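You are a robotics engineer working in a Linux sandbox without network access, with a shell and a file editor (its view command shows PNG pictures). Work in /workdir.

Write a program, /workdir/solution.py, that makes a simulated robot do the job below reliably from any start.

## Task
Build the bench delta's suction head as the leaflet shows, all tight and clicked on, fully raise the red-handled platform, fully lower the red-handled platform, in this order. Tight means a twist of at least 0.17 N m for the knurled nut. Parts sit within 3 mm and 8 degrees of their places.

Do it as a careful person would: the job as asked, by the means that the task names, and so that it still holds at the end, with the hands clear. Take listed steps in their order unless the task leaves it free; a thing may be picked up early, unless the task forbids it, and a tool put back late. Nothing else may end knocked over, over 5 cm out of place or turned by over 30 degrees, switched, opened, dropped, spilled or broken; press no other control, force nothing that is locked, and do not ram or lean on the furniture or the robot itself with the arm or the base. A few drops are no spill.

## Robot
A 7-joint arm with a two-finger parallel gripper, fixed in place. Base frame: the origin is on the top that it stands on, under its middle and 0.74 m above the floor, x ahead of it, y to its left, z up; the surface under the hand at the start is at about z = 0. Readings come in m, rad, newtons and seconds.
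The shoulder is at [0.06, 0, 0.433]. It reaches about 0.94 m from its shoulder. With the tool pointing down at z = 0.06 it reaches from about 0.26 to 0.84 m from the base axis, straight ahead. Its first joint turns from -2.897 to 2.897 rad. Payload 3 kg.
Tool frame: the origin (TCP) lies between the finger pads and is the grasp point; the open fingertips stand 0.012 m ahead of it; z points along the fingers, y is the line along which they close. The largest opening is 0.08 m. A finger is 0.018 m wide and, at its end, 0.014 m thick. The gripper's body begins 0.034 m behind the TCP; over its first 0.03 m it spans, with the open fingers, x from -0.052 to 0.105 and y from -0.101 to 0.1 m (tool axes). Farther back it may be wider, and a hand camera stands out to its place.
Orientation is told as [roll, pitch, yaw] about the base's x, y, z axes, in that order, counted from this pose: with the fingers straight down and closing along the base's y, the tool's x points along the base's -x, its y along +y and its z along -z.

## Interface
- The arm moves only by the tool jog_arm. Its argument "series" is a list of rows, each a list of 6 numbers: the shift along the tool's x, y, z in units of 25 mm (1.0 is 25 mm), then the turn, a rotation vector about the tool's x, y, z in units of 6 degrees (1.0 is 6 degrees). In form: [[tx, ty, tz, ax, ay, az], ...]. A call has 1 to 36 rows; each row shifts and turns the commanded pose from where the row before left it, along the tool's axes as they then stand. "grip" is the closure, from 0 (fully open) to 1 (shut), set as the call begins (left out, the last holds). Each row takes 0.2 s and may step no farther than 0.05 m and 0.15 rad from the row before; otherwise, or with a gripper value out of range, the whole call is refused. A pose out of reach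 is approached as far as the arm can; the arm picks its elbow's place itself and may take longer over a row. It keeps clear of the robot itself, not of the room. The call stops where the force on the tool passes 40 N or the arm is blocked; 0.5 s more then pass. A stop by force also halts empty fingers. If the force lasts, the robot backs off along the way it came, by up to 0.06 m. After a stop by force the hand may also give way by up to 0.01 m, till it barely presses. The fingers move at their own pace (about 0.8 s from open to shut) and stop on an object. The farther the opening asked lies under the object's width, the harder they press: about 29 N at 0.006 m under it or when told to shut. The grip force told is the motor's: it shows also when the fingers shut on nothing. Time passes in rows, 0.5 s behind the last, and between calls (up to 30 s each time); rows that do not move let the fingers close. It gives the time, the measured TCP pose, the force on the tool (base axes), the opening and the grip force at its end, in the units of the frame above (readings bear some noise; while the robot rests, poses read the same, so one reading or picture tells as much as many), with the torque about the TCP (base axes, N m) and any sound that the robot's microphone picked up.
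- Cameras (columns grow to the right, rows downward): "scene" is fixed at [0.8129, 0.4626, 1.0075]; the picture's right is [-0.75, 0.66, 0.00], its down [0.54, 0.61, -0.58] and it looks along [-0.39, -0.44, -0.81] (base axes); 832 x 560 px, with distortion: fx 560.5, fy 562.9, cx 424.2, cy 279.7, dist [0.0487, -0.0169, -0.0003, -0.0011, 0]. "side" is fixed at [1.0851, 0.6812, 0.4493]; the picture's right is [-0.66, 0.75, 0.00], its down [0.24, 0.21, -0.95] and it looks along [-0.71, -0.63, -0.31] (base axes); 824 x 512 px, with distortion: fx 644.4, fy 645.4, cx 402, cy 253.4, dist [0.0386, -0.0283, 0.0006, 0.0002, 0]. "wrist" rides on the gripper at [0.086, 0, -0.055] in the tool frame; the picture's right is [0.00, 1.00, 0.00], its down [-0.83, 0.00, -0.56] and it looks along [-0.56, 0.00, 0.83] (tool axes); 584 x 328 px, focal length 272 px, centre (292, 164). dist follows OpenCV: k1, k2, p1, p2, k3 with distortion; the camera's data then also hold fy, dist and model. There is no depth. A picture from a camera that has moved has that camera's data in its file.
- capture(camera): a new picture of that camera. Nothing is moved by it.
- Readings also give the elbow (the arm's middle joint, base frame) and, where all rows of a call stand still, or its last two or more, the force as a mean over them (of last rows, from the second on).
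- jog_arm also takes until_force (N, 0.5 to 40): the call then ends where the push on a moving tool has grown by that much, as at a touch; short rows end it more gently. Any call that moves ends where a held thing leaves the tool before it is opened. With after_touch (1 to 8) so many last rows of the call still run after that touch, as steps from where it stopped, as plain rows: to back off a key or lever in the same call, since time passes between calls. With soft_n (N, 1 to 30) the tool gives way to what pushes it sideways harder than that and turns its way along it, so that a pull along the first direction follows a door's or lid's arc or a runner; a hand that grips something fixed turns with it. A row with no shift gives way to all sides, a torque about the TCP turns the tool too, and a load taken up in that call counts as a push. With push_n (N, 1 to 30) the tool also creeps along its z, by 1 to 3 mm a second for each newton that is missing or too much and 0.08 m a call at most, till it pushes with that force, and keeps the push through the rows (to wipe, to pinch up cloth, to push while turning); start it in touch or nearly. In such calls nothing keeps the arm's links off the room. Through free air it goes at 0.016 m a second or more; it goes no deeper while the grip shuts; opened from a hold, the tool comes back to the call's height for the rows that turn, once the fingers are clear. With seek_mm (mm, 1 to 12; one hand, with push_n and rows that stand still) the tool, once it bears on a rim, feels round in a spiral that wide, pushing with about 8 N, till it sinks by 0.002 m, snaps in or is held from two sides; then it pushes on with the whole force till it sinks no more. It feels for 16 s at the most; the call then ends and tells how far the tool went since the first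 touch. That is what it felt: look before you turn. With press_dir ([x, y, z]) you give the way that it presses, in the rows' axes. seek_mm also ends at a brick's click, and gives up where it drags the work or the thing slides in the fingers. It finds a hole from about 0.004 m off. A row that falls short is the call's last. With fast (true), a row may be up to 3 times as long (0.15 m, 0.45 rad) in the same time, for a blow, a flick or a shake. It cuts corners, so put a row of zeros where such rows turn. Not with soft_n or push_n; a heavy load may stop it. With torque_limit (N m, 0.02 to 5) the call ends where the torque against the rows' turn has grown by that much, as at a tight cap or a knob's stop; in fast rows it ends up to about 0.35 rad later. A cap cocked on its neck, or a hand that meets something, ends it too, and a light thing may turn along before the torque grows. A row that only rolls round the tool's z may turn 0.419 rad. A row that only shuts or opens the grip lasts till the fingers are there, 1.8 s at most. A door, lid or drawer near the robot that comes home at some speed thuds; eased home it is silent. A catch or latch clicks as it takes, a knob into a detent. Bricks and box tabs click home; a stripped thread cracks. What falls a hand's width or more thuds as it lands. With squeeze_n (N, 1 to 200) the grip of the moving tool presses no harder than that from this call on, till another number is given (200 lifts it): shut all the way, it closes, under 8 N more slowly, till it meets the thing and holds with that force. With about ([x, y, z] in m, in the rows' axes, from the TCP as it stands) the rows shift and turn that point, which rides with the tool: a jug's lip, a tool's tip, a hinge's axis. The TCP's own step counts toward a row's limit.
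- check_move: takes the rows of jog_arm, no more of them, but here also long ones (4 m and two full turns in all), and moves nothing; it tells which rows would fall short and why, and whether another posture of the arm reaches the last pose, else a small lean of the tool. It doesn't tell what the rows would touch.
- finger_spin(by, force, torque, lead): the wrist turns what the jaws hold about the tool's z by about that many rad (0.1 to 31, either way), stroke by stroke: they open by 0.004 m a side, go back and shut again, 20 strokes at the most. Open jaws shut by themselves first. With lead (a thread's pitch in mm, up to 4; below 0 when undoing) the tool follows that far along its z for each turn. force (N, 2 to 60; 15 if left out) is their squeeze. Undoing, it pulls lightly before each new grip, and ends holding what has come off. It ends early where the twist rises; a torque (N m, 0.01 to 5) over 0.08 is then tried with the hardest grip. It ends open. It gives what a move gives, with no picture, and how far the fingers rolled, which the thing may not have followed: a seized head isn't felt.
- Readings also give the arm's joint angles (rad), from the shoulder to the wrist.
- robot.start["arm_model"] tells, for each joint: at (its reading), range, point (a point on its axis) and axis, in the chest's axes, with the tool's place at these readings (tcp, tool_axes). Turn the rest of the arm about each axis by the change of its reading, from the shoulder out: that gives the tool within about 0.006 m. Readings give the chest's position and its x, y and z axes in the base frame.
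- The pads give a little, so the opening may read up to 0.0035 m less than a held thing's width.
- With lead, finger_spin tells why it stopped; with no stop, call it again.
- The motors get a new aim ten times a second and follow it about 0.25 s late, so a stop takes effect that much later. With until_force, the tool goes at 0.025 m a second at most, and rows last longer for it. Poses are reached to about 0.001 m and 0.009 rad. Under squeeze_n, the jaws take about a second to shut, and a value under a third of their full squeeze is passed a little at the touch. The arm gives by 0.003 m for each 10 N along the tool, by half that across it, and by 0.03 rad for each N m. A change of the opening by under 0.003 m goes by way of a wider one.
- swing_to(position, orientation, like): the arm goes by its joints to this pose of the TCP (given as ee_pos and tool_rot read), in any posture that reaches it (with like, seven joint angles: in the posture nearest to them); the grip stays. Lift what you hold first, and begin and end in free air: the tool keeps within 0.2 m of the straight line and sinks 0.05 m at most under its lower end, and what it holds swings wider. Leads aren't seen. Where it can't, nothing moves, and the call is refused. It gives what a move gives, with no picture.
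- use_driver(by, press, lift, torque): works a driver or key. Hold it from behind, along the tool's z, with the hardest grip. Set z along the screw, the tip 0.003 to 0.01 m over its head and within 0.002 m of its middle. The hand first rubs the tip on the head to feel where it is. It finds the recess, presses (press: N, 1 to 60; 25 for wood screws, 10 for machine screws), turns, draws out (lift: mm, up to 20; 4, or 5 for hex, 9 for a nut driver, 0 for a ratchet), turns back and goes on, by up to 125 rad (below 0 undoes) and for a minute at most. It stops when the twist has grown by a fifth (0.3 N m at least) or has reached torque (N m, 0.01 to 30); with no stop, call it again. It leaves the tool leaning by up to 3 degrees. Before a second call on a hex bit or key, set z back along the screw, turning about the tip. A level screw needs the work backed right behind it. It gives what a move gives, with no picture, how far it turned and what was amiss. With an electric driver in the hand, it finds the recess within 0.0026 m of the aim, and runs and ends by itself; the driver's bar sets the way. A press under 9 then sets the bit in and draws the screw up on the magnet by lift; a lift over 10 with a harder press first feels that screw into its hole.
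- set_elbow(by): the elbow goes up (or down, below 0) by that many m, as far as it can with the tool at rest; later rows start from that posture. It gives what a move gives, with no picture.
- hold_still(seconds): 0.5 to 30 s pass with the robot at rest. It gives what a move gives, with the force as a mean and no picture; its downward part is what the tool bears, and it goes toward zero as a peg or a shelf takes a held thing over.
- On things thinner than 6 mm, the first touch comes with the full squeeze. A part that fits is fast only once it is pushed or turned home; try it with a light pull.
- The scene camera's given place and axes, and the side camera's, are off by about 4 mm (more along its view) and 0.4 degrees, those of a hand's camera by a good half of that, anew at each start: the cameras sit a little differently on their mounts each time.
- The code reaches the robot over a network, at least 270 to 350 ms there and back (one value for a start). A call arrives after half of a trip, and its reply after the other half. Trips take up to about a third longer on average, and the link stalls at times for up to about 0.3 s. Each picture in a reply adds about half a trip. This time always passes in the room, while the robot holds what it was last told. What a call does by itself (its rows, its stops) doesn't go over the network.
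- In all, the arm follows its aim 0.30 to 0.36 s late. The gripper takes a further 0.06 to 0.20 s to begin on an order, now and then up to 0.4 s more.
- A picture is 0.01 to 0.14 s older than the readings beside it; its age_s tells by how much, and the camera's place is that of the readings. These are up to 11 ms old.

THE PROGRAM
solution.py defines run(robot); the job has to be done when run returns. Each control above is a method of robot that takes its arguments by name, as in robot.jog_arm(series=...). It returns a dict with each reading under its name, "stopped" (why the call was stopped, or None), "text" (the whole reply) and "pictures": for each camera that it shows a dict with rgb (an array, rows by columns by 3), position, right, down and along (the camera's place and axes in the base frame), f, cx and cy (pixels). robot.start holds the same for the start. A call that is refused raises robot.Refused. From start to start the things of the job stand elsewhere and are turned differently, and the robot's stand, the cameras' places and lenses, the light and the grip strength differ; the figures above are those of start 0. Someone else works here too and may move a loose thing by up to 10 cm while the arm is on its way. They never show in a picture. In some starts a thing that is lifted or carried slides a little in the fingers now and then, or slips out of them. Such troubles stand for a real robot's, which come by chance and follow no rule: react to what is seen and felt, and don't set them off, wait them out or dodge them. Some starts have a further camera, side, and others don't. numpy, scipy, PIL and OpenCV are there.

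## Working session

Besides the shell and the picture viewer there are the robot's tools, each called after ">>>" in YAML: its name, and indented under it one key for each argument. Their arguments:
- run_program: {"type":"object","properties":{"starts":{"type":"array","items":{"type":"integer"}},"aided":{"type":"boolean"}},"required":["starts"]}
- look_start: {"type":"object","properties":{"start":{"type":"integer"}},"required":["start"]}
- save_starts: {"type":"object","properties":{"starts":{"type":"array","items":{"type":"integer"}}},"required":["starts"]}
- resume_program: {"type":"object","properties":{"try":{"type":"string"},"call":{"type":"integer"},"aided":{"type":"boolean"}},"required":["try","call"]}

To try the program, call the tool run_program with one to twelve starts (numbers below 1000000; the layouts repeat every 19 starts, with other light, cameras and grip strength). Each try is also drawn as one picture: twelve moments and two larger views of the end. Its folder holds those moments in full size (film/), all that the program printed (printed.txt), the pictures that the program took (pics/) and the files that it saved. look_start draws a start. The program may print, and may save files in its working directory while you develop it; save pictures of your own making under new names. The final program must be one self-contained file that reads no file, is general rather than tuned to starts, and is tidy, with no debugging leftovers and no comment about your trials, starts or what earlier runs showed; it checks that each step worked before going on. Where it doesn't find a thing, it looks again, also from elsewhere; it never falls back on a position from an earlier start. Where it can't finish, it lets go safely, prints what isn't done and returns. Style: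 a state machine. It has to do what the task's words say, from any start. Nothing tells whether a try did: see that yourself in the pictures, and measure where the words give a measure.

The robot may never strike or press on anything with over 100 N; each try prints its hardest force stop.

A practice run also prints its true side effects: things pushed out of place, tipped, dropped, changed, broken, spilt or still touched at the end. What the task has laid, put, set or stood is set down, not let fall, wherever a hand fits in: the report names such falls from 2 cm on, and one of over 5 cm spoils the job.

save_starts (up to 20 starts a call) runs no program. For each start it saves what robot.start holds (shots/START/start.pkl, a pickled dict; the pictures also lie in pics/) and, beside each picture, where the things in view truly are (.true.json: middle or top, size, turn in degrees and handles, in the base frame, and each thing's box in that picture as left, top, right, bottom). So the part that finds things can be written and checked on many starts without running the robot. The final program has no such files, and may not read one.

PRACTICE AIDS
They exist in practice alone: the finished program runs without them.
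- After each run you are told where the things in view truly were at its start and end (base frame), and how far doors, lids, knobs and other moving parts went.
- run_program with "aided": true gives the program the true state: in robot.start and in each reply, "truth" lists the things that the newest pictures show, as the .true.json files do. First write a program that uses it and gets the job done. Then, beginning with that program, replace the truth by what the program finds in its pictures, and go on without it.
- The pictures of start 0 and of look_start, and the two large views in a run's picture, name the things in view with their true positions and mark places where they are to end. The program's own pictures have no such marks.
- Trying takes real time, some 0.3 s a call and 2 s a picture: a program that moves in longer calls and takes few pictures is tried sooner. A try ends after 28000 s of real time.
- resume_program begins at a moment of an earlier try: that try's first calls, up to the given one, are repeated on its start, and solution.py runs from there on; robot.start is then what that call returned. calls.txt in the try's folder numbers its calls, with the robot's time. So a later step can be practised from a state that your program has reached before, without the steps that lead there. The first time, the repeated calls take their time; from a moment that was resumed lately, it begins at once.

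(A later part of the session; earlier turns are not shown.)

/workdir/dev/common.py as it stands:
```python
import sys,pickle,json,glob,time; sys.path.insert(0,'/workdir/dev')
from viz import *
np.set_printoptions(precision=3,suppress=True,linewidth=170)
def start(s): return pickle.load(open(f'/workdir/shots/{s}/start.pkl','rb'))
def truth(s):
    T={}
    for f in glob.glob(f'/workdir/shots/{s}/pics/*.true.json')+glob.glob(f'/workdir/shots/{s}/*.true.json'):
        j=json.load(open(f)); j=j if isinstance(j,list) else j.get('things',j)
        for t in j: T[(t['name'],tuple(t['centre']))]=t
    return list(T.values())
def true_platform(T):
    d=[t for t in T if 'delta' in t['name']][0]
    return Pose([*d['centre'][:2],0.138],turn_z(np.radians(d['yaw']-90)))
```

```bash
cd /workdir; cat src/k_handling.py
```

```text
from j_looking import *  #dev

# ------------------------------------------------------------------ handling

FINGERTIPS = {"gasket": -0.0005, "manifold": 0.0045, "ejector": 0.002, "filter": 0.002,
              "nut": 0.0035, "muffler": 0.004, "cup": 0.0045}      # their height over the part's foot
CLICKING = ("muffler", "cup")
EITHER_WAY_UP = ("filter", "ejector")
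LEANS = np.radians(np.arange(-50, 36, 5))
LYING_COST = 4.0            # of a move that leaves a part on its side
STAR_GRIP = 0.027           # how far out a star's arm is gripped
THREAD_START = 0.038        # where the foot of a loose nut rests, over the platform
THREAD_PITCH = 1.25
ON_SEAT = 0.0025
NUT_TORQUE = 0.26
HANDLE_WIDTH = 0.016
STROKE = 0.06               # the platform's whole way up


def grip_width(kind):
    return 2 * (Star.ARM_HALF_WIDTH if is_star(kind) else SHAPES[kind].radius)


def lean_cost(lean):
    return 4 * abs(lean) + 0.5 * (lean != 0)


def tip_depth(R):
    """How far the lowest corner of the fingertips lies under the TCP."""
    return 0.012 * abs(R[2, 2]) + 0.009 * abs(R[2, 0])


def tip_height(tool):
    return tool.p[2] - tip_depth(tool.R)


def setting_costs(kind, axis):
    """For each lean, how poorly a part ends that is set down with this axis in the tool frame.

    Near enough to upright it rights itself; failing that it had best lie on its side.
    """
    shape = SHAPES[kind]
    tilts = np.array([angle_between(tool_axes(0, lean) @ axis, UP) for lean in LEANS])
    if kind in EITHER_WAY_UP:
        tilts = np.minimum(tilts, np.pi - tilts)
    steady = 0.2 if is_star(kind) else 0.65 * np.arctan(shape.radii[0] / (0.55 * shape.height))
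    return np.where(tilts < steady, tilts / steady, LYING_COST + 3 * np.abs(tilts - np.pi / 2)) + 0.5 * LEANS ** 2


def star_grasps(part):
    """Across one of its arms."""
    for arm, side, lean in itertools.product(STUD_ANGLES - STUD_ANGLES[0], (0, np.pi), LEANS):
        R = part.pose.R @ tool_axes(arm + side, lean)
        for out, penalty in ((STAR_GRIP, 0.0), (STAR_GRIP + 0.008, 1.0)):
            foot = part.pose.world(out * heading(arm) - UP * part.shape.height / 2)
            tool = Pose(foot + UP * (FINGERTIPS[part.kind] + tip_depth(R)), R)
            yield penalty + lean_cost(lean), tool, grip_width(part.kind)


def standing_grasps(part):
    """From any side; one that is upside down is taken so that it can be laid on its side."""
    foot = part.pose.p + UP * (FINGERTIPS[part.kind] - part.shape.height / 2)
    for lean in LEANS:
        penalty = lean_cost(lean) if part.upright else setting_costs(part.kind, part.pose.axis @ tool_axes(0, lean)).min()
        for yaw, aside in itertools.product(YAWS, (0.0, -0.004, 0.004)):
            R = tool_axes(yaw, lean)
            tool = Pose(foot + aside * heading(yaw) + UP * tip_depth(R), R)
            yield penalty + 400 * abs(aside), tool, grip_width(part.kind)


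def lying_grasps(part):
    """Round the middle, so that it can be stood up; failing that from any side, to take it elsewhere."""
    shape, pose = part.shape, part.pose
    foot = pose.p + UP * (0.0015 - shape.rest_height(pose.tilt))
    for side, lean in itertools.product((0, np.pi), LEANS):
        R = tool_axes(bearing(pose.axis) + side, lean)
        tool = Pose(foot + 0.2 * shape.height * pose.axis * vec(1, 1, 0) + UP * tip_depth(R), R)
        yield setting_costs(part.kind, pose.axis @ R).min() + 0.5 * lean ** 2, tool, grip_width(part.kind)
    for skew, lean in itertools.product(YAWS, LEANS[::2]):
        R = tool_axes(bearing(pose.axis) + skew, lean)
        across = shape.hull() @ pose.R.T @ R[:, 1]
        tool = Pose(foot + R[:, 1] * (across.min() + across.max()) / 2 + UP * tip_depth(R), R)
        yield LYING_COST + 0.5 + abs(np.sin(2 * skew)) + abs(lean), tool, np.ptp(across)


def grasps(part):
    """The ways to close on a part, each as (penalty, tool pose, width), the best first."""
    ways = star_grasps if is_star(part.kind) else standing_grasps if part.standing else lying_grasps
    return sorted(ways(part), key=lambda grasp: grasp[0])


def squeezed(shape, grasp, gap):
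    """How a tilted part sits once the fingers have closed on it: held by its ends, or round its side."""
    ways = ((vec(0, np.copysign(1, grasp.axis[1]), 0), shape.height), (unit(grasp.axis * vec(1, 0, 1)), 2 * shape.radius))
    axis, _ = min(ways, key=lambda way: angle_between(way[0], grasp.axis) + 200 * abs(way[1] - gap))
    return Pose(grasp.p * vec(1, 0, 1), turn_onto(grasp.axis, axis) @ grasp.R)


class Hand:
    """Picks parts up, sets them down and mounts them, and works the platform's handle."""

    def __init__(self, arm, bench, scout):
        self.arm, self.bench, self.scout = arm, bench, scout
        self.kind = None        # of the part that was picked up last
        self.grasp = None       # its pose in the tool frame
        self.misses = []        # tool poses at which a grasp has failed

    @property
    def holding(self):
        return len(self.arm.load) > 0

    def hold(self, kind, grasp):
        self.kind, self.grasp = kind, grasp
        self.arm.load = grasp.world(SHAPES[kind].hull()[::3])

    def release(self):
        self.arm.load = self.arm.load[:0]
        self.arm.grip(min(self.arm.gap + 0.012, 0.08))

    def past_load(self, view):
        """A view with the held part left out."""
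        return view.without([(view.tool @ self.grasp).world(piece) for piece in SHAPES[self.kind].pieces()])

    # ---- taking

    def misses_near(self, tool):
        return [miss for miss in self.misses if flat(miss.p - tool.p) < 0.01]

    def grasp_options(self, part, ground):
        """The grasps that the ground and the arm allow, as take_up needs them."""
        arm, terrain = self.arm, self.bench.terrain()
        options, least = [], np.inf
        for penalty, tool, width in grasps(part):
            if penalty + 0.4 > least:
                break
            for miss in self.misses_near(tool):
                penalty += 1.5 * (abs(miss.R[:, 1] @ tool.R[:, 1]) > 0.85) + 1.5 * (miss.R[:, 0] @ tool.R[:, 0] > 0.95)
            for spare, margin, tight in ((0.012, 0.002, 0.0), (0.007, 0.002, 0.5), (0.005, 0.0, 2.0)):
                gaps = (width, width + spare)
                lack = ground.lack(tool, gaps, margin)
                raised = tool.shifted(UP * lack)
                if penalty + tight < least and (lack == 0 or tip_height(raised) < part.highest_grip):
                    crowded = ground.lack(raised, gaps, 0.006) > 0.002
                    cost, q = arm.approach(raised, terrain, 0.05)
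                    cost += penalty + tight + 0.4 * crowded + 80 * lack
                    options.append((cost, q, (raised, *gaps)))
                    least = min(least, cost)
        return options

    def go_over(self, part):
        """Goes over the best grasp. Where the pictures show room for none, the hand is left to feel for it."""
        bench, place = self.bench, part.pose.p
        ground = bench.ground(place, part.views, part)
        for doubted in (0.0, 0.05, 1.0):
            trusted = bench.terrain(place, 0.2, 0.002, floor=bench.level)
            trusted.height = np.where(flat(ground.grid() - place) < doubted, trusted.height, ground.height)
            try:
                return self.arm.take_up(self.grasp_options(part, trusted), bench.terrain())
            except NoWay:
                continue
        raise NoWay(f"the hand can't get at the {part.kind}")

    def line_up(self, part):
        """Hovers over a grasp that the picture from there bears out; gives its tool pose, width and opening."""
        arm = self.arm
        for _ in range(2):
            tool, width, opening = self.go_over(part)
            self.misses.append(tool)
            arm.grip(opening)
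            if arm.pose.p[2] - tool.p[2] > 0.06:
                arm.feel(tool.shifted(UP * 0.05), 6, 0.01)
            from_part = part.pose.inverse() @ tool
            self.scout.confirm(part)
            tool = part.pose @ from_part
            lack = self.bench.ground(part.pose.p, part.views, part).lack(tool, (width, opening), 0.0)
            note("grasp", "lean", round(np.degrees(angle_between(tool.axis, -UP))), "opening", round(opening - width, 3), "tips", round(tip_height(tool), 4), "lack", round(lack, 4))  #dev
            if lack < 0.002:
                break
        return tool, width, opening

    def pick(self, part):
        arm, kind = self.arm, part.kind
        tool, width, opening = self.line_up(part)
        above = tool.shifted(UP * (part.shape.height + 0.004))
        if arm.feel(above) > 0.006 or arm.stopped:
            raise Trouble("the hand met something on its way down")
        arm.reach(above)
        if arm.feel(tool, 4, 0.003) > 0.003 and tip_height(arm.pose) > part.highest_grip - 0.001:
            raise Trouble("the fingers met something beside the part")
        if arm.stopped:
            arm.shift(UP * 0.001)
        grasp = (tool.inverse() @ part.pose).shifted(-tool.local(arm.pose.p) * vec(1, 0, 1))
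        arm.grip(0)
        if not 0.55 * (width if part.standing else part.shape.height) < arm.gap < width + 0.002:
            arm.grip(opening)
            raise Gone(f"the fingers did not close on the {kind}")
        if part.standing and arm.force > 2.5 + 2 * len(self.misses_near(tool)):
            arm.grip(opening)
            raise Trouble(f"the fingers caught something along with the {kind}")
        self.misses.pop()
        self.hold(kind, grasp if part.standing else squeezed(part.shape, grasp, arm.gap))
        self.bench.forget(part.pose.p, part.shape.radius)
        arm.shift(UP * 0.025, 0.006)

    def check_grasp(self, view):
        """Measures how the part sits in the fingers now."""
        shape, start = SHAPES[self.kind], view.tool @ self.grasp
        pivot, hinge = view.tool.world(UP * 0.007), view.tool.R[:, 1]
        slid = [Pose(pivot + turn(hinge * angle) @ (start.p - pivot) - UP * drop, turn(hinge * angle) @ start.R)
                for drop in np.arange(-0.002, 0.011, 0.001) for angle in np.radians(np.arange(-24, 25, 3))]
        slid = max(slid, key=lambda pose: view.agreement(*view.trace(shape, pose)[1:], 1.0).mean())
        star = is_star(self.kind)
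        poses = [fit(shape, start, [view], vec(0.0007, 0.0004, 0.0007, 0.005 * star, 0.01, 0.01 * star), (3, 2, 1.5), view.tool.R),
                 fit(shape, slid, [view], vec(0.001, 0.0004, 0.002, 0.01 * star, 0.05, 0.02 * star), (4, 3, 2, 1.5), view.tool.R)]
        shares = [support(shape, pose, [view])[0] - 0.08 * i for i, pose in enumerate(poses)]
        note("in hand", np.round(shares, 2), [(np.round(view.tool.R.T @ (pose.p - start.p) * 1000, 1), round(np.degrees(angle_between(pose.axis, start.axis)), 1)) for pose in poses])  #dev
        if max(shares) > 0.3:
            self.hold(self.kind, view.tool.inverse() @ poses[np.argmax(shares)])

    # ---- setting down

    def righting_cost(self, tool, ground, terrain):
        """How hard it is to stand the held part up later, if it is laid on its side from this pose."""
        ways = grasps(Part(self.kind, tool @ self.grasp, []))[:4]
        return min([5.0] + [self.arm.approach(way, terrain, 0.05)[0] for _, way, width in ways
                            if ground.lack(way, (width, width + 0.012)) < 0.003])

    def setting_options(self, spot, ground):
        arm, shape, terrain = self.arm, SHAPES[self.kind], self.bench.terrain()
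        hull, costs = self.grasp.world(shape.hull()), setting_costs(self.kind, self.grasp.axis)
        options = []
        for i in np.argsort(costs)[:3]:
            for yaw in YAWS:
                R = tool_axes(yaw, LEANS[i])
                tool = Pose(spot - R @ self.grasp.p * vec(1, 1, 0), R)
                tool.p[2] = self.bench.level + max(tip_depth(R), -(hull @ R[2]).min())
                lack = ground.lack(tool, (arm.gap, arm.gap + 0.012), 0.006)
                if lack < 0.004 and ground.clearance(tool.world(hull), 0.012).min() > -0.002:
                    cost, q = arm.approach(tool, terrain, 0.04)
                    if costs[i] >= LYING_COST and np.isfinite(cost):
                        cost += self.righting_cost(tool, ground, terrain)
                    options.append((cost + costs[i] + 80 * lack, q, tool))
        return options

    def set_down(self):
        """Sets the held part down on the bare table, as upright as it can; gives the place."""
        arm, bench = self.arm, self.bench
        for _, spot in zip(range(5), bench.free_spots(arm.pose.p, SHAPES[self.kind].radius)):
            try:
                view = self.scout.look_at(spot, 0.26, np.radians(-22))
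                self.check_grasp(view)
                ground = bench.ground(spot, [self.past_load(view)])
                tool = arm.take_up(self.setting_options(spot, ground), bench.terrain())
            except NoWay:
                continue
            arm.feel(tool.shifted(UP * 0.008))
            left = arm.feel(tool.shifted(-UP * 0.004), 2.5, 0.001)
            note("set down", np.round(spot, 3), "left", round(left, 4), "lean", round(np.degrees(angle_between(tool.axis, -UP))), "tilt", round(np.degrees((tool @ self.grasp).tilt)))  #dev
            if left < 0.016:
                arm.shift(UP * 0.0007)
                place = (arm.pose @ self.grasp).p
                self.release()
                arm.shift(UP * 0.03, 0.006)
                return place
        raise NoWay("no free place to set the part down")

    # ---- mounting

    def over_stud(self, stud, yaw):
        """The tool's pose with the held part's foot on the stud's tip."""
        top = self.bench.stud_top(stud) + UP * SHAPES[self.kind].height / 2
        return Pose(top, self.bench.platform.R @ turn_z(yaw)) @ self.grasp.inverse()

    @property
    def free_slide(self):
        """How far the held part may be left to slide on by itself, where the hand doesn't fit in."""
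        return {"gasket": 0.024, "manifold": 0.02, "ejector": 0.015, "filter": 0.015, "nut": 0.008}.get(self.kind, 0.0)

    def mounting_options(self, stud, depth):
        arm, bench = self.arm, self.bench
        near, terrain = bench.terrain(bench.platform.p, 0.25, 0.002, floor=0.0), bench.terrain()
        gap = max(arm.gap, 0.02)
        options = []
        for yaw in STUD_ANGLES if is_star(self.kind) else YAWS:
            home = self.over_stud(stud, yaw).shifted(-UP * depth)
            lack = near.lack(home, (gap, gap + 0.012))
            if lack <= self.free_slide:
                cost, q = arm.approach(home.shifted(UP * lack), terrain, depth - lack + 0.018, 1.7 * (self.kind == "nut"))
                options.append((cost + 40 * lack, q, yaw))
        return options

    def seek(self, push):
        """Feels for the hole, and pushes the part on."""
        down = (-UP @ self.arm.pose.R).tolist()
        self.arm.call("jog_arm", series=[STILL] * 3, push_n=push, seek_mm=4, press_dir=down)

    def is_fast(self):
        """Tries the held part with a light pull."""
        return self.arm.feel(self.arm.aim.shifted(UP * 0.005), 3, 0.001) > 0.0025

    def mount(self, stud):
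        """Puts the held part on its stud, and lets go only once it is well on."""
        arm, bench, kind = self.arm, self.bench, self.kind
        depth = STUD_LENGTH - (THREAD_START if kind == "nut" else SEATS[kind])
        yaw = arm.take_up(self.mounting_options(stud, depth), bench.terrain())
        view = arm.look()
        self.check_grasp(view)
        self.scout.check_platform(self.past_load(view))
        top = self.over_stud(stud, yaw)
        near, gap = bench.terrain(bench.platform.p, 0.25, 0.002, floor=0.0), max(arm.gap, 0.02)
        lack = near.lack(top.shifted(-UP * depth), (gap, gap + 0.012))
        if lack > self.free_slide + 0.004:
            raise NoWay(f"the hand doesn't fit as it holds the {kind}")
        arm.reach(top.shifted(UP * 0.004))
        arm.clicked = False

        def home():
            note("  mount", "sunk", round((top.p[2] - arm.pose.p[2]) * 1000, 1), "of", round((depth - lack) * 1000, 1), "aside", np.round((arm.pose.p - top.p)[:2] * 1000, 1), arm.clicked, arm.reading["wrist_force"])  #dev
            return arm.clicked if kind in CLICKING else top.p[2] - arm.pose.p[2] > depth - max(lack + 0.002, 0.005)

        def sink(force):
            for beyond, step in ((-0.004, 0.002), (0.003, 0.001)):
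                way = arm.aim.p[2] - (top.p[2] - depth - beyond)
                if way > 0 and not arm.shift(-UP * way, step, until_force=force):
                    return

        sink(6)
        if not home() and arm.pose.p[2] < top.p[2] - 0.006:
            sink(9)
        if not home():
            self.seek(12 if kind in CLICKING else 8)
        if not (home() or kind in CLICKING and arm.pose.p[2] < top.p[2] - 0.005 and self.is_fast()):
            arm.jog(Pose(vec(*arm.pose.p[:2], top.p[2] + 0.015), arm.pose.R), 0.004, until_force=15)
            raise Trouble(f"the {kind} did not go home on its stud")
        self.release()
        arm.jog(Pose(vec(*arm.pose.p[:2], top.p[2] + 0.02), arm.pose.R), 0.008, until_force=6)

    def press(self, kind, stud):
        """Presses on a part's top with the fingertips; gives how far it then stands over its seat."""
        arm, terrain, seat = self.arm, self.bench.terrain(), self.bench.platform @ seat_of(kind, stud)
        top = seat.shifted(UP * (SHAPES[kind].height / 2 + 0.012))
        tools = [top @ Pose(STAR_GRIP * is_star(kind) * heading(yaw), tool_axes(yaw + side))
                 for yaw in (YAWS[::8] if is_star(kind) else YAWS[:12]) for side in (0, np.pi)]
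        tool = arm.take_up([(*arm.approach(tool, terrain, 0.02), tool) for tool in tools], terrain)
        arm.grip(2 * STUD_RADIUS + 0.004)
        hover = arm.aim
        arm.reach(Pose(vec(*tool.p[:2], hover.p[2]), tool.R))
        arm.feel(tool.shifted(-UP * 0.005), 12 if kind in CLICKING else 5, 0.002)
        over = arm.pose.p[2] - tool.p[2]
        note("pressed", kind, round(over * 1000, 1))  #dev
        arm.feel(hover, 10)
        if over < -0.0035:
            raise Gone(f"there is no {kind} on the stud")
        return over

    def over_seat(self, kind, stud, allowed):
        """How far a part stands over its seat: by sight, and by touch where that leaves doubt."""
        seen = self.scout.over_seat(kind, stud, self.arm.look())
        return seen if seen <= allowed else self.press(kind, stud)

    def tighten(self, stud, over):
        """Spins a nut that stands so far over its seat down its stud, and tightens it."""
        arm, bench, opening = self.arm, self.bench, grip_width("nut") + 0.012
        terrain = bench.terrain()
        hover = bench.stud_top(stud) + UP * 0.027
        tools = [Pose(hover, tool_axes(yaw)) for yaw in np.append(facing(arm.pose), YAWS)]
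        options = [(*arm.posture([tool, tool.shifted(-UP * 0.04)], terrain, 1.7), tool) for tool in tools]
        tool = arm.take_up(options, terrain)
        arm.grip(opening)
        arm.reach(tool)
        grip = tool.shifted(UP * (bench.platform.p[2] + SEATS["nut"] + over + FINGERTIPS["nut"] + 0.0125 - hover[2]))
        if arm.feel(grip, 4, 0.003) > 0.003:
            raise Trouble("the fingers met something beside the nut")
        seated = grip.p[2] - over
        for _ in range(6):
            if arm.pose.p[2] < seated:
                arm.feel(Pose(vec(*arm.pose.p[:2], seated + 0.001), arm.pose.R), 6, 0.003)
            turns = (arm.pose.p[2] - seated + 0.002) * 1000 / THREAD_PITCH
            arm.call("finger_spin", by=float(np.clip(2 * np.pi * turns, 10, 31)), force=15, torque=NUT_TORQUE,
                     lead=THREAD_PITCH)
            note("spin", {k: v for k, v in arm.reading.items() if k in ("stopped", "fingers rolled", "strokes", "ee_pos", "tool_rot", "heard")})  #dev
            if arm.stopped:
                break
        tight = "torque asked for" in arm.stopped
        arm.grip(opening)
        arm.feel(Pose(vec(*arm.pose.p[:2], hover[2]), arm.pose.R), 6, 0.008)
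        if not tight or self.over_seat("nut", stud, ON_SEAT) > ON_SEAT:
            raise Trouble("the nut is not tight on its seat")

    # ---- the platform

    def take_handle(self):
        arm, bench = self.arm, self.bench
        self.scout.check_platform(self.scout.look_at(bench.platform.p + UP * 0.02, 0.22, np.radians(-20)))
        near, terrain = bench.terrain(bench.platform.p, 0.3, 0.002, floor=0.0, handle=False), bench.terrain()
        opening = HANDLE_WIDTH + 0.016
        options = []
        for yaw in (0, np.pi):
            for lean in LEANS[::2]:
                tool = bench.platform @ Pose(HANDLE + vec(0.002, 0, 0.006), tool_axes(yaw, lean))
                if near.lack(tool, (HANDLE_WIDTH, opening), 0.004) == 0:
                    cost, q = arm.approach(tool, terrain, STROKE + 0.01)
                    options.append((cost + abs(lean), q, tool))
        tool = arm.take_up(options, terrain)
        arm.grip(opening)
        arm.feel(tool.shifted(UP * 0.025))
        arm.reach(tool.shifted(UP * 0.025))
        if arm.feel(tool, 4, 0.003) > 0.003:
            raise Trouble("the fingers met something beside the handle")
        arm.grip(0)
        note("handle", arm.gap, np.round(tool.axis, 2), arm.reading["wrist_force"])  #dev
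        if abs(arm.gap - HANDLE_WIDTH) > 0.005:
            arm.grip(opening)
            raise Trouble("the fingers did not close on the handle")

    def move_platform(self, way):
        """Takes the held handle up (1) or down (-1) to its stop; gives the TCP's height there."""
        arm = self.arm
        for force in (7, 10):
            if arm.feel(arm.aim.shifted(UP * way * (STROKE + 0.01)), force, 0.003) < 0.004:
                raise Trouble("the handle has left the fingers")
        return arm.pose.p[2]
```

```bash
cd /workdir; cat src/z_job.py; cat src/f_arm.py
```

```text
from k_handling import *  #dev

# ----------------------------------------------------------------------- job

CENTRE = 3
STEPS = ([("gasket", CENTRE), ("manifold", CENTRE), ("ejector", CENTRE)] + [("filter", stud) for stud in range(3)]
         + [("nut", stud) for stud in (CENTRE, 0, 1, 2)] + [("muffler", CENTRE)] + [("cup", stud) for stud in range(3)])
SEARCHES = ((0.22, 0.3), (2.0, 0.36), (2.0, 0.28))      # radius and camera height
PATIENCE = 16                                           # setbacks allowed within one step
TIME_LIMIT = 5000


class State(enum.Enum):
    SURVEY = "survey"
    MEASURE = "measure"
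    FETCH = "fetch"
    SEARCH = "search"
    PICK = "pick"
    SET_DOWN = "set_down"
    MOUNT = "mount"
    CHECK = "check"
    TIGHTEN = "tighten"
    RAISE = "raise_platform"
    LOWER = "lower_platform"
    GIVE_UP = "give_up"
    PARK = "park"
    DONE = None


class Job:
    """The state machine. Each state is a method that returns the next state."""

    def __init__(self, robot):
        self.robot = robot
        self.arm = Arm(robot)
        self.bench = Bench(self.arm.kin.shoulder)
        self.scout = Scout(self.arm, self.bench)
        self.hand = Hand(self.arm, self.bench, self.scout)
        self.steps = list(STEPS)
        self.strokes = ["raise the platform", "lower the platform"]
        self.part = None            # the part to be picked up next
        self.site = None            # where a part was last seen or lost
        self.awkward = []           # places at which picking a part up has failed
        self.over = None            # how far the last part stands over its seat
        self.low = None             # the TCP's height with the handle down
        self.setbacks = self.searches = self.misfits = 0

    def run(self):
        state = State.SURVEY
        while state is not State.DONE:
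            note(">>", state.name, self.steps[:1], "t", self.arm.reading["time_s"], "call", getattr(self.robot, "n", ""))  #dev
            try:
                state = getattr(self, state.value)()
            except (Trouble, self.robot.Refused) as trouble:
                print(f"{state.name}: {trouble}")
                state = self.recover(state, trouble)
            spent = self.setbacks > PATIENCE or self.arm.reading["time_s"] > TIME_LIMIT and self.steps
            if spent and state not in (State.PARK, State.DONE):
                state = State.GIVE_UP

    def recover(self, state, trouble):
        """The state in which to go on after a trouble."""
        self.setbacks += 1
        if state is State.PARK:
            return State.DONE
        if state is State.GIVE_UP:
            return State.PARK
        if isinstance(trouble, PlatformLost):
            return State.MEASURE
        if isinstance(trouble, Slipped) or isinstance(trouble, Gone) and state in (State.CHECK, State.TIGHTEN):
            self.site, self.searches = self.arm.pose.p, 0
            at_stud = flat(self.site - self.bench.stud_top(self.steps[0][1])) < 0.04
            return State.CHECK if at_stud and state is State.MOUNT else State.SEARCH
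        if state is State.TIGHTEN:
            return State.CHECK
        if state is State.PICK:
            self.awkward.append(self.part.pose.p)
            return State.FETCH
        if state is State.MOUNT:
            self.misfits += 1
            return State.SET_DOWN if isinstance(trouble, NoWay) or self.misfits % 3 == 0 else State.MOUNT
        return state

    def onward(self):
        """The state for what is to be done next."""
        if self.hand.holding:
            return State.MOUNT
        return State.FETCH if self.steps else State.RAISE

    def step_done(self):
        self.bench.enter(*self.steps.pop(0))
        self.setbacks = self.searches = self.misfits = 0
        return self.onward()

    def survey(self):
        """Finds the table, the delta and the leaflet."""
        bench, pictures = self.bench, self.robot.start["pictures"]
        views = [View(pictures[camera]) for camera in ("scene", "side") if camera in pictures]
        views.append(self.arm.view(pictures["wrist"]) if self.setbacks == 0 else self.arm.look())
        for view in views:
            bench.note_table(view)
        bench.platform = find_platform(views + bench.overviews)
        bench.leaflet = find_leaflet(views, bench.plan, bench.on_table)
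        near, radius = (self.arm.pose.p, 2.0) if bench.platform is None else (bench.platform.p, 0.58)
        close = list(self.scout.sweep(near, radius, 0.4 + 0.03 * self.setbacks, 120))
        bench.platform = find_platform(close) or bench.platform
        bench.leaflet = find_leaflet(views + close, bench.plan, bench.on_table)
        if bench.platform is None or bench.leaflet is None and self.setbacks < 2:
            raise Trouble("the delta or the leaflet was not found")
        bench.surveyed = True
        return State.MEASURE

    def measure(self):
        """Measures the platform closely; where that has failed, it is looked for anew."""
        bench = self.bench
        if self.setbacks:
            views = list(self.scout.sweep(bench.platform.p, 0.2, 0.36, 20))
            bench.platform = find_platform(views) or bench.platform
        self.scout.calibrate()
        if not bench.sighted:
            for view in bench.overviews:
                bench.note_parts(view)
        return self.onward()

    def fetch(self):
        """Looks closely at the likeliest sighting of the part that is needed."""
        kind = self.steps[0][0]
        doubts = [(doubt + 0.6 * sum(flat(place - there) < 0.015 for there in self.awkward), place)
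                  for doubt, other, place in self.bench.sighted if other == kind]
        doubt, place = min(doubts, key=lambda item: item[0], default=(np.inf, None))
        if doubt > 1.7 + self.searches:
            return State.SEARCH
        if doubt < 0.6:
            self.site = place
        try:
            self.part = self.scout.examine(kind, place)
        except NoWay:
            self.part = None
        if self.part is None:
            self.bench.rule_out(kind, place)
            return State.FETCH
        return State.PICK

    def search(self):
        """Looks over the table again: first where a part was last, then everywhere."""
        if self.searches >= len(SEARCHES):
            return State.GIVE_UP
        bench = self.bench
        radius, height = SEARCHES[self.searches]
        self.searches += 1
        bench.ruled_out = bench.ruled_out * (radius < 1)
        for view in self.scout.sweep(bench.platform.p if self.site is None else self.site, radius, height, 30):
            bench.note_parts(view)
        return State.FETCH

    def pick(self):
        self.hand.pick(self.part)
        return State.MOUNT if self.part.upright else State.SET_DOWN

    def set_down(self):
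        """Puts the part down to take it anew."""
        self.setbacks += 1
        self.bench.sighted.insert(0, (0.0, self.hand.kind, self.hand.set_down()))
        return State.FETCH

    def mount(self):
        self.hand.mount(self.steps[0][1])
        return State.CHECK

    def check(self):
        """Makes sure that the part is on its seat, or a nut on its thread."""
        kind, stud = self.steps[0]
        allowed = ON_SEAT + (THREAD_START - SEATS["nut"]) * (kind == "nut")
        self.over = self.hand.over_seat(kind, stud, allowed)
        if self.over > allowed:
            raise Trouble(f"the {kind} hangs too high on its stud")
        return State.TIGHTEN if kind == "nut" else self.step_done()

    def tighten(self):
        self.hand.tighten(self.steps[0][1], self.over)
        return self.step_done()

    def raise_platform(self):
        if self.low is None:
            self.hand.take_handle()
            self.low = self.arm.pose.p[2]
        rise = self.hand.move_platform(1) - self.low
        note("rise", rise)  #dev
        if rise < STROKE - 0.003:
            raise Trouble("the platform stopped short of the top")
        self.strokes.pop(0)
        return State.LOWER

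    def lower_platform(self):
        left = self.hand.move_platform(-1) - self.low
        note("left", left)  #dev
        if left > 0.002:
            raise Trouble("the platform stopped short of the bottom")
        self.arm.shift(-UP * 0.001)
        self.strokes.pop(0)
        return State.PARK

    def give_up(self):
        self.setbacks = 0
        if self.hand.holding:
            self.hand.set_down()
        return State.PARK

    def park(self):
        """Lets go, takes the hand clear and tells how far the job has got."""
        todo = [f"mount a {kind}" for kind, _ in self.steps] + self.strokes
        print("Not done: " + ", ".join(todo) if todo else "The job is done.")
        if self.hand.holding:
            self.arm.feel(self.arm.aim.shifted(-UP * self.arm.pose.p[2]), 3, 0.02)
        self.hand.release()
        self.arm.feel(self.arm.aim.shifted(UP * max(0.02, 0.32 - self.arm.pose.p[2])), 10, 0.01)
        return State.DONE


def run(robot):
    Job(robot).run()
from e_terrain import *  #dev

# ----------------------------------------------------------------------- arm

WRIST_CAMERA = Pose([0.0856, 0.0, -0.0541], [[0, -0.827, -0.562], [1, 0, 0], [0, -0.562, 0.827]])
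STILL = [0.0] * 6
POST = vec(-0.16, 0.165, 0.0)       # it rises from the robot's own stand


class Trouble(Exception):
    """A step did not go as planned."""


class NoWay(Trouble):
    """The arm can't get to a place."""


class Bumped(Trouble):
    """The arm has met something on its way through what seemed free air."""


class Slipped(Trouble):
    """The held part has left the fingers."""


class Arm:
    """Moves the arm, and keeps the last readings and the commanded pose."""

    def __init__(self, robot):
        self.robot = robot
        self.reading = robot.start
        self.kin = Kinematics(robot.start)
        self.aim = self.pose
        self.load = np.zeros((0, 3))        # outline of what is held, in the tool frame
        self.mount = np.zeros(7)            # correction of the wrist camera's place
        self.clicked = False
        self.shunned = np.zeros((0, 7))     # postures that the arm has failed to get to
        self.dice = np.random.default_rng(0)
        self.offsets = []                   # between the tool's readings and the camera's
        self.cast = colour_cast(np.float32(robot.start["pictures"]["wrist"]["rgb"]))

    @property
    def pose(self):
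        turned = Rotation.from_euler("xyz", self.reading["tool_rot"]).as_matrix()
        return Pose(self.reading["ee_pos"], turned @ TOOL_DOWN)

    @property
    def joints(self):
        return np.array(self.reading["joint angles"])

    @property
    def gap(self):
        return self.reading["finger_gap"]

    @property
    def force(self):
        return np.linalg.norm(self.reading["wrist_force"])

    @property
    def stopped(self):
        return self.reading["stopped"] or ""

    def call(self, control, **arguments):
        self.reading = getattr(self.robot, control)(**arguments)
        before, self.aim = self.aim, self.pose
        self.clicked |= any(sound in str(self.reading.get("heard")) for sound in ("snap", "click"))
        if len(self.load) and ("left the tool" in self.stopped or self.gap < 0.003):
            self.load = self.load[:0]
            raise Slipped("the part slipped out of the fingers")
        return before

    def view(self, picture):
        """A wrist picture as a View in the frame of the tool's readings."""
        tool = Pose(picture["position"], np.column_stack([picture[k] for k in ("right", "down", "along")]))
        tool = tool @ WRIST_CAMERA.inverse()
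        self.offsets.append(self.pose.p - tool.p)
        offset = np.median(self.offsets, axis=0)
        picture = {**picture, "position": picture["position"] + offset}
        return View(picture, self.mount, tool.shifted(offset), self.gap, self.cast)

    def look(self):
        return self.view(self.robot.capture(camera="wrist")["pictures"]["wrist"])

    def feel(self, goal, force=5, step=0.005):
        """Goes slowly towards a pose till it touches something; gives the distance that is left."""
        self.jog(goal, step, until_force=force)
        return float(np.linalg.norm(self.pose.p - goal.p))

    def grip(self, gap, **options):
        self.aim = self.call("jog_arm", series=[STILL], grip=float(np.clip(1 - gap / 0.08, 0, 1)), **options)

    def jog(self, goal, step=0.02, **options):
        """Goes straight to a pose; tells whether it got there without a stop."""
        way, twist = goal.p - self.aim.p, rotvec_of(self.aim.R.T @ goal.R)
        count = int(np.clip(np.ceil(max(np.linalg.norm(way) / step, np.linalg.norm(twist) / 0.1)), 1, 36))
        rows = [np.concatenate([way @ self.aim.R @ turn(twist * i / count) / 0.025, twist / np.radians(6)]) / count
                for i in range(count)]
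        start = self.call("jog_arm", series=np.array(rows).tolist(), **options)
        if "on the row's line" in self.stopped:
            share = (self.pose.p - start.p) @ way / max(way @ way, 1e-12)
            self.aim = Pose(start.p + share * way, start.R @ turn(share * twist))
        elif not self.stopped and np.linalg.norm(self.pose.p - goal.p) < 0.006:
            self.aim = goal
            return True
        return False

    def reach(self, goal, step=0.015):
        """Goes to a pose in free air, and makes up for what the arm falls short by."""
        if not self.jog(goal, step):
            raise Trouble(self.stopped or "a pose was out of reach")
        for _ in range(2):
            if np.linalg.norm(self.pose.p - goal.p) > 0.0004 or np.linalg.norm(rotvec_of(self.pose.R.T @ goal.R)) > 0.008:
                self.aim = self.pose
                self.jog(goal, step)

    def shift(self, way, step=0.02, **options):
        return self.jog(self.aim.shifted(way), step, **options)

    def swing(self, q, splits=3):
        """Goes to a posture by the joints; what is refused as a whole is tried in halves."""
        goal = self.kin.pose(q)
        try:
            self.call("swing_to", position=goal.p.tolist(), like=q.tolist(),
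                      orientation=Rotation.from_matrix(goal.R @ TOOL_DOWN).as_euler("xyz").tolist())
        except self.robot.Refused:
            if not splits:
                raise
            self.swing((self.joints + q) / 2, splits - 1)
            self.swing(q, splits - 1)
        if self.stopped:
            raise Bumped(self.stopped)
        self.aim = goal

    # ---- planning

    def hand_points(self, gap=None):
        return np.vstack([finger_points(self.gap if gap is None else gap, 0.03), BODY_COARSE, self.load])

    def link_clearance(self, q, terrain, margin=0.024):
        """For each posture, the least room under the forearm and the wrist."""
        _, _, points, axes = self.kin.chain(q)
        elbow, wrist, hinge = points[:, 3], points[:, 4], axes[:, 5]
        links = np.stack([elbow, (elbow + wrist) / 2, wrist + 0.06 * hinge, wrist - 0.06 * hinge], axis=1)
        room = terrain.clearance(links, 0.064 + margin) - 0.06
        room[flat(links - self.kin.shoulder) < 0.18] = 1.0      # there stands only the arm's own column
        return room.min(axis=1)

    def clearance(self, q, terrain, margin=0.024):
        """For each posture, the least room under the hand with its load, and under the links."""
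        p, R, _, _ = self.kin.chain(q)
        hand = self.hand_points() @ R.transpose(0, 2, 1) + p[:, None]
        return np.minimum(terrain.clearance(hand, margin).min(axis=1), self.link_clearance(q, terrain, margin))

    def posture(self, poses, terrain, roll_room=0.0):
        """The best way to hold the first pose and to go on from it to the others: cost and joints."""
        ways = np.array([self.kin.postures(pose) for pose in poses])
        ways = ways[:, ~np.isnan(ways).any(axis=(0, 2))]
        q = ways[0]
        if not len(q):
            return np.inf, None
        room = self.kin.room(ways).min(axis=0)
        points = self.kin.chain(q)[2]
        elbow = points[:, 3] - self.kin.shoulder
        post = flat(np.linspace(points[:, 3], points[:, 4], 4) - POST).min(axis=0)
        aside = unit(np.cross(poses[0].p - self.kin.shoulder, UP))
        cost = ((0.02 / room).sum(axis=1) + 3 * np.abs(elbow @ aside) + 6 * np.maximum(0, -elbow[:, 2])
                + np.abs(q) @ vec(0, 0, 0.1, 0, 0.08, 0, 0) + 0.2 * np.ptp(ways, axis=0).max(axis=1)
                + 15 * np.maximum(0, 0.17 - post) + 2 * (np.abs(q[:, None] - self.shunned).max(axis=2) < 0.3).sum(axis=1)
                + 2 * np.maximum(0, roll_room - room[:, 6]) + 0.04 * np.abs(q - self.joints).max(axis=1))
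        best = np.argsort(cost)[:12]
        free = np.minimum(self.clearance(q[best], terrain), self.link_clearance(ways[-1, best], terrain, 0.016))
        cost = cost[best] + np.where(free < 0.008, np.inf, 0)
        return cost.min(), q[best][cost.argmin()]

    def approach(self, goal, terrain, rise, roll_room=0.0):
        """The best posture in free air from which a pose is reached straight down: cost and joints."""
        rise = max(rise, 0.013 - terrain.clearance(goal.world(self.hand_points()), 0.032).min())
        if rise > 0.3:
            return np.inf, None
        cost, q = self.posture([goal.shifted(UP * rise), goal], terrain, roll_room)
        return cost + 3 * max(0.0, rise - 0.12), q

    def raised(self, q, z, terrain):
        """A free posture like q with the tool at least at the height z."""
        pose = self.kin.pose(q)
        out = (pose.p - self.kin.shoulder) * vec(1, 1, 0)
        place = pose.p + UP * max(0.0, z - pose.p[2])
        ways = [self.kin.postures(Pose(place + shift, pose.R))
                for shift in (np.zeros(3), unit(out) * np.clip(flat(out), 0.35, 0.65) - out)]
        cost = np.concatenate([np.linalg.norm(way - q, axis=1) + 0.03 / self.kin.room(way).min(axis=1) + 0.4 * i
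                               for i, way in enumerate(ways)])
        best = np.vstack(ways)[np.argsort(cost)[:min(20, np.isfinite(cost).sum())]]
        return np.vstack([best[self.clearance(best, terrain) > 0.008], q])[0]

    def detours(self, start, goal, terrain):
        """Free postures with the fingers downward, scattered round the middle of a swing."""
        q = (start + goal) / 2 + self.dice.normal(size=(1500, 7)) * vec(0.4, 0.3, 0.4, 0.3, 0.6, 0.4, 0.3)
        p, R, _, _ = self.kin.chain(q)
        q = q[(self.kin.room(q).min(axis=1) > 0.1) & (np.abs(p[:, 2] - 0.33) < 0.1) & (R[:, 2, 2] < -0.7)]
        return q[self.clearance(q, terrain) > 0.02][:40]

    def route_cost(self, route, terrain):
        path = np.vstack([np.linspace(a, b, int(np.abs(b - a).max() / 0.03) + 2) for a, b in zip(route, route[1:])])
        if self.clearance(path, terrain, margin=0.016).min() < 0.005:
            return np.inf
        length = np.abs(np.diff(route, axis=0)).max(axis=1).sum()
        return length + 0.5 * len(route) + 6 * self.kin.chain(path)[0][:, 2].max()

    def routes(self, goal, terrain):
        """Lists of postures that lead to the goal in free air, the shortest and lowest first."""
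        start = self.joints
        options = [[start, goal]]
        for z in (0.15, 0.42, 0.33, 0.25):
            up, over = self.raised(start, z, terrain), self.raised(goal, z, terrain)
            options += [[start, up, goal], [start, over, goal], [start, up, over, goal]]
        costs = [self.route_cost(route, terrain) for route in options]
        if np.isfinite(costs).sum() < 3:
            for via in self.detours(start, goal, terrain):
                options += [[start, via, goal], [start, up, via, over, goal]]
                costs += [self.route_cost(route, terrain) for route in options[-2:]]
        return [options[i][1:] for i in np.argsort(costs) if np.isfinite(costs[i])]

    def legs(self, start, goal):
        """Splits a swing so that each piece keeps near its own straight line."""
        p = self.kin.chain(np.linspace(start, goal, 11))[0]
        stray = np.linalg.norm(p - np.linspace(p[0], p[-1], 11), axis=1).max()
        if stray < 0.12 and p[:, 2].min() > min(p[0, 2], p[-1, 2]) - 0.03:
            return [goal]
        return self.legs(start, (start + goal) / 2) + self.legs((start + goal) / 2, goal)

    def rise(self, terrain):
        """Goes straight up till the hand is in free air."""
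        lack = 0.012 - self.clearance(self.joints[None], terrain)[0]
        if 0.005 < lack < 0.5:
            self.feel(self.aim.shifted(UP * lack), 15, 0.012)

    def travel(self, goal, terrain):
        """Goes to a posture, over and round what stands on the table."""
        self.rise(terrain)
        for attempt in range(3):
            for route in self.routes(goal, terrain)[attempt:attempt + 1]:
                try:
                    for stop in route:
                        for q in self.legs(self.joints, stop):
                            if np.abs(q - self.joints).max() > 0.002:
                                self.swing(q)
                    return
                except self.robot.Refused:
                    continue
                except Bumped:
                    self.shunned = np.vstack([self.shunned, goal])
                    raise
        raise NoWay("no free way to the next place")

    def take_up(self, options, terrain):
        """Goes to the cheapest of several postures, each given as (cost, joints, label); gives its label."""
        for cost, q, label in sorted(options, key=lambda option: option[0])[:4]:
            if np.isfinite(cost):
                try:
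                    self.travel(q, terrain)
                    return label
                except NoWay:
                    continue
        raise NoWay("no free way to the next place")
```

```bash
cd /workdir; grep -n "nut" runs/027_start120/log.txt | head -5; awk '/>> FETCH \[\(.nut., 1\)/{f=1} f' runs/027_start120/log.txt | cut -c1-260 | head -90
```

```text
87:>> FETCH [('nut', 3)] t 318.1 call 167
88:examine nut 1 [(0.92, array([0.2595, 0.3056, 0.0112]), 17)]
89:examine nut 2 [(0.85, array([0.258 , 0.3042, 0.0143]), 0)]
90:>> PICK [('nut', 3)] t 329.1 call 173
93:>> MOUNT [('nut', 3)] t 344.7 call 183
>> FETCH [('nut', 1)] t 771.0 call 246
examine nut 1 [(0.91, array([0.1853, 0.2356, 0.0108]), 16)]
examine nut 2 [(0.81, array([0.185 , 0.2333, 0.0142]), 0)]
>> PICK [('nut', 1)] t 780.4 call 251
hover 0.76 [-0.1  0.1  0. ] 1.0
grasp lean 10 opening 0.012 tips 0.0122 lack 0.0
>> MOUNT [('nut', 1)] t 802.8 call 262
in hand [0.73 0.65] [(array([-0.2, -0.3, -0.1]), 0.1), (array([-0.3, -0.3, -0. ]), 0.6)]
platform [0.72 0.65] [array([0.7, 0.5]), array([0.8, 0.5])]
  mount sunk 19.9 of 20.0 aside [-0.3  0.4] False [0.0, 0.8, 0.5]
  mount sunk 19.9 of 20.0 aside [-0.3  0.4] False [0.0, 0.8, 0.5]
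  mount sunk 19.9 of 20.0 aside [-0.3  0.4] False [0.0, 0.8, 0.5]
>> CHECK [('nut', 1)] t 825.0 call 273
over seat [0.26 0.27 0.28 0.32 0.47 0.67 0.67 0.45 0.26] 8.2
>> TIGHTEN [('nut', 1)] t 825.0 call 274
spin {'stopped': None, 'ee_pos': [0.399, 0.3763, 0.1886], 'tool_rot': [0.003, 0.004, -1.585], 'fingers rolled': 19.897, 'strokes': 7}
spin {'stopped': None, 'ee_pos': [0.399, 0.376, 0.1856], 'tool_rot': [-0.003, -0.008, -1.588], 'fingers rolled': 15.708, 'strokes': 6}
   #283 finger_spin {'by': 14.409382008273482, 'force': 15, 'torque': 0.26, 'lead': 1.25} the twist at the wrist rose to the torque asked for  [0.3989, 0.3759, 0.1845] [-0.2, 0.3, -0.2] 0.0348
spin {'stopped': 'the twist at the wrist rose to the torque asked for', 'ee_pos': [0.3989, 0.3759, 0.1845], 'tool_rot': [0.0, -0.002, 0.19], 'fingers rolled': 2.059, 'strokes': 4}
over seat [0.58 0.3  0.25 0.22 0.27 0.25 0.23 0.25 0.26] -1.2
>> FETCH [('nut', 2)] t 1003.5 call 286
examine nut 1 [(0.54, array([0.2717, 0.4648, 0.0174]), 46)]
examine nut 2 [(0.56, array([0.2725, 0.4664, 0.0094]), 43)]
examine nut 3 [(0.55, array([0.2725, 0.4662, 0.0095]), 44)]
examine nut 4 [(0.65, array([0.2725, 0.4661, 0.0096]), 44)]
>> PICK [('nut', 2)] t 1028.9 call 298
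hover 0.64 [0.2 0.  0. ] 1.0
grasp lean 0 opening 0.012 tips 0.0087 lack 0.0
>> SET_DOWN [('nut', 2)] t 1054.0 call 309
in hand [0.58 0.48] [(array([ 0.4, -0. ,  0.7]), 0.0), (array([ 0.7, -0. ,  0.6]), 0.0)]
set down [0.37 0.12 0.  ] left 0.0045 lean 0 tilt 90
>> FETCH [('nut', 2)] t 1079.6 call 319
examine nut 1 [(0.51, array([0.3702, 0.1178, 0.0135]), 164)]
examine nut 2 [(0.54, array([0.3705, 0.1208, 0.0109]), 87)]
examine nut 3 [(0.53, array([0.3705, 0.1207, 0.0105]), 89)]
examine nut 4 [(0.55, array([0.3706, 0.1206, 0.0105]), 89)]
>> PICK [('nut', 2)] t 1102.2 call 330
hover 0.47 [ 0.3 -0.1  0. ] 1.0
grasp lean 45 opening 0.012 tips 0.0007 lack 0.0
   #339 jog_arm {'until_force': 4} stopped in row 4: the arm was blocked (hand on something outside); the commanded pose is n  [0.3754, 0.1227, 0.0279] [-0.5, -0.6, 0.0] 0.0346
PICK: the fingers met something beside the part
>> FETCH [('nut', 2)] t 1121.5 call 339
examine nut 1 [(0.54, array([0.3712, 0.1193, 0.0205]), 82)]
examine nut 2 [(0.53, array([0.3707, 0.1207, 0.0108]), 88)]
examine nut 3 [(0.53, array([0.3706, 0.1206, 0.0107]), 89)]
examine nut 4 [(0.57, array([0.3705, 0.1207, 0.0104]), 89)]
>> PICK [('nut', 2)] t 1146.0 call 350
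hover 0.34 [-0.2 -0.6  0. ] 1.0
grasp lean 20 opening 0.012 tips 0.0007 lack 0.0
>> SET_DOWN [('nut', 2)] t 1164.8 call 361
in hand [0.5  0.47] [(array([-0.1, -0.2, -0.1]), 0.1), (array([-1.7,  0. ,  3.2]), 19.1)]
set down [0.37 0.12 0.  ] left 0.0044 lean 45 tilt 24
>> FETCH [('nut', 2)] t 1189.3 call 371
examine nut 1 [(0.86, array([0.372 , 0.1228, 0.0093]), 17)]
examine nut 2 [(0.83, array([0.3714, 0.1224, 0.006 ]), 0)]
>> PICK [('nut', 2)] t 1197.0 call 376
hover 0.81 [-0.3 -0.3  0. ] 1.0
grasp lean 0 opening 0.012 tips 0.0031 lack 0.0
>> MOUNT [('nut', 2)] t 1216.0 call 386
in hand [0.71 0.65] [(array([ 1. , -0.2,  0.6]), 0.3), (array([ 1.2, -0.2,  0.5]), 1.0)]
platform [0.08 0.06] [array([-0.2,  0.1]), array([-15. ,  -2.4])]
MOUNT: the platform is not where it was
>> MEASURE [('nut', 2)] t 1222.8 call 390
MEASURE: the close pictures don't bear out the platform's place
>> MEASURE [('nut', 2)] t 1260.1 call 408
MEASURE: the close pictures don't bear out the platform's place
>> MEASURE [('nut', 2)] t 1294.5 call 426
MEASURE: the close pictures don't bear out the platform's place
>> MEASURE [('nut', 2)] t 1328.4 call 444
MEASURE: the close pictures don't bear out the platform's place
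>> MEASURE [('nut', 2)] t 1367.5 call 464
MEASURE: the close pictures don't bear out the platform's place
>> MEASURE [('nut', 2)] t 1403.0 call 484
MEASURE: the close pictures don't bear out the platform's place
>> MEASURE [('nut', 2)] t 1440.2 call 504
MEASURE: the close pictures don't bear out the platform's place
>> MEASURE [('nut', 2)] t 1477.2 call 524
MEASURE: the close pictures don't bear out the platform's place
>> MEASURE [('nut', 2)] t 1512.5 call 544
MEASURE: the close pictures don't bear out the platform's place
>> MEASURE [('nut', 2)] t 1550.3 call 564
MEASURE: the close pictures don't bear out the platform's place
>> MEASURE [('nut', 2)] t 1586.1 call 584
MEASURE: the close pictures don't bear out the platform's place
>> MEASURE [('nut', 2)] t 1621.5 call 604
MEASURE: the close pictures don't bear out the platform's place
>> MEASURE [('nut', 2)] t 1658.8 call 624
MEASURE: the close pictures don't bear out the platform's place
>> GIVE_UP [('nut', 2)] t 1695.6 call 644
in hand [0.08 0.09] [(array([0.1, 0. , 0.1]), 0.0), (array([-4.6,  0.1,  8.9]), 23.2)]
```

```bash
cd /workdir; cat dev/rd.py; ls runs/027_start120; ls runs/027_start120/film
```

```text
"""loads the data of a dev run"""
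import sys; sys.path.insert(0,'/workdir/dev')
from common import *
from z_job import *
import re
np.set_printoptions(precision=4,suppress=True,linewidth=200,legacy='1.25')
class Run:
    def __init__(s,name):
        d=s.d=pickle.load(open(f'/workdir/runs/{name}/data.pkl','rb'))
        class R:
            start=d['start']
            class Refused(Exception): pass
        s.job=j=Job(R); s.arm,s.bench,s.hand=j.arm,j.bench,j.hand; s.arm.mount[:]=d['mount']; b=s.bench; b.platform=Pose(*d['platform']); b.leaflet=d['leaflet'] and Pose(*d['leaflet']); b.surveyed=True
        s.log={l['n']:l for l in d['log']}; s.calls={c[0]:c for c in d['calls']}; s.V={}
        s.text=open(f'/workdir/runs/{name}/log.txt').read()
        end=int(re.search(r'>> MEASURE.*call (\d+)',s.text).group(1))
        P=d['start']['pictures']; s.fixed=[View(P[c]) for c in ('scene','side') if c in P]
        b.overviews=[s.view(n) for n in s.log if n<=end][::-1]
        for v in s.fixed+b.overviews: b.note_table(v)
    def sight(s):
        for v in s.bench.overviews: s.bench.note_parts(v)
    def view(s,n):
        if n not in s.V:
            l=s.log[n]; keep=s.arm.reading; s.arm.reading=l['reading']; s.V[n]=s.arm.view({**l['pic'],'rgb':cv2.imdecode(l['pic']['rgb'],1)}); s.arm.reading=keep
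        return s.V[n]
    def at(s,n): s.arm.reading=s.calls[n][3]; s.arm.aim=s.arm.pose
    def pics(s,a,b): return [n for n in s.log if a<n<=b]
    def show(s,a,b):
        for n in range(a,b+1):
            if n in s.calls:
                _,name,k,r=s.calls[n]
                if name!='capture': print(n,name,{x:y for x,y in k.items() if x not in('series','like','position','orientation','press_dir')},r['ee_pos'],np.round(r['tool_rot'],2),r['wrist_force'],r['finger_gap'],(r['stopped'] or '')[:60],r.get('heard') or '')
def hmap(t,top=0.045): return cv2.applyColorMap(np.uint8(np.clip(t.height/top,0,1)*255),cv2.COLORMAP_VIRIDIS)[::-1].copy()
def small(v,k=0.6): return cv2.resize(np.uint8(v.rgb[...,::-1]),None,fx=k,fy=k,interpolation=cv2.INTER_AREA)
import j_looking,k_handling,collections
j_looking.note=k_handling.note=lambda *a:None
def part_at(r,c):
    """the Part that was to be picked at call c"""
    L=r.text.splitlines(); i=[k for k,l in enumerate(L) if l.startswith('>> PICK') and l.endswith(f'call {c}')][0]
    m=re.match(r'examine (\w+) (\d) .*array\(\[(.*?)\]',L[i-1]); V=[r.view(n) for n in r.pics(0,c)[::-1][:int(m.group(2))]]
    r.at(max(n for n in r.calls if n<=c)); return Part(m.group(1),locate(m.group(1),np.array(eval(m.group(3))),V)[0][1],V)
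def mounted_upto(r,c):
    r.bench.mounted=[]; st=[m for m in re.finditer(r">> \w+ \[\('(\w+)', (\d)\)\] t \S+ call (\d+)",r.text) if int(m.group(3))<=c][-1]
    for k,s in STEPS[:STEPS.index((st.group(1),int(st.group(2))))]: r.bench.enter(k,s)
def why(r,options):
    T=r.bench.terrain(); f=sorted([o for o in options if np.isfinite(o[0])],key=lambda o:o[0])
    return f'options {len(options)} finite {len(f)} routes {[len(r.arm.routes(o[1],T)) for o in f[:4]]} start clear {r.arm.clearance(r.arm.joints[None],T,0.016)[0]:.3f} best {[round(o[0],1) for o in f[:2]]}'
calls.txt
data.pkl
film
film.png
log.txt
pics
printed.txt
solution.py
00_0s.png
01_45s.png
02_90s.png
03_153s.png
04_217s.png
05_301s.png
06_505s.png
07_767s.png
08_1075s.png
09_1324s.png
10_1551s.png
11_1726s.png
```

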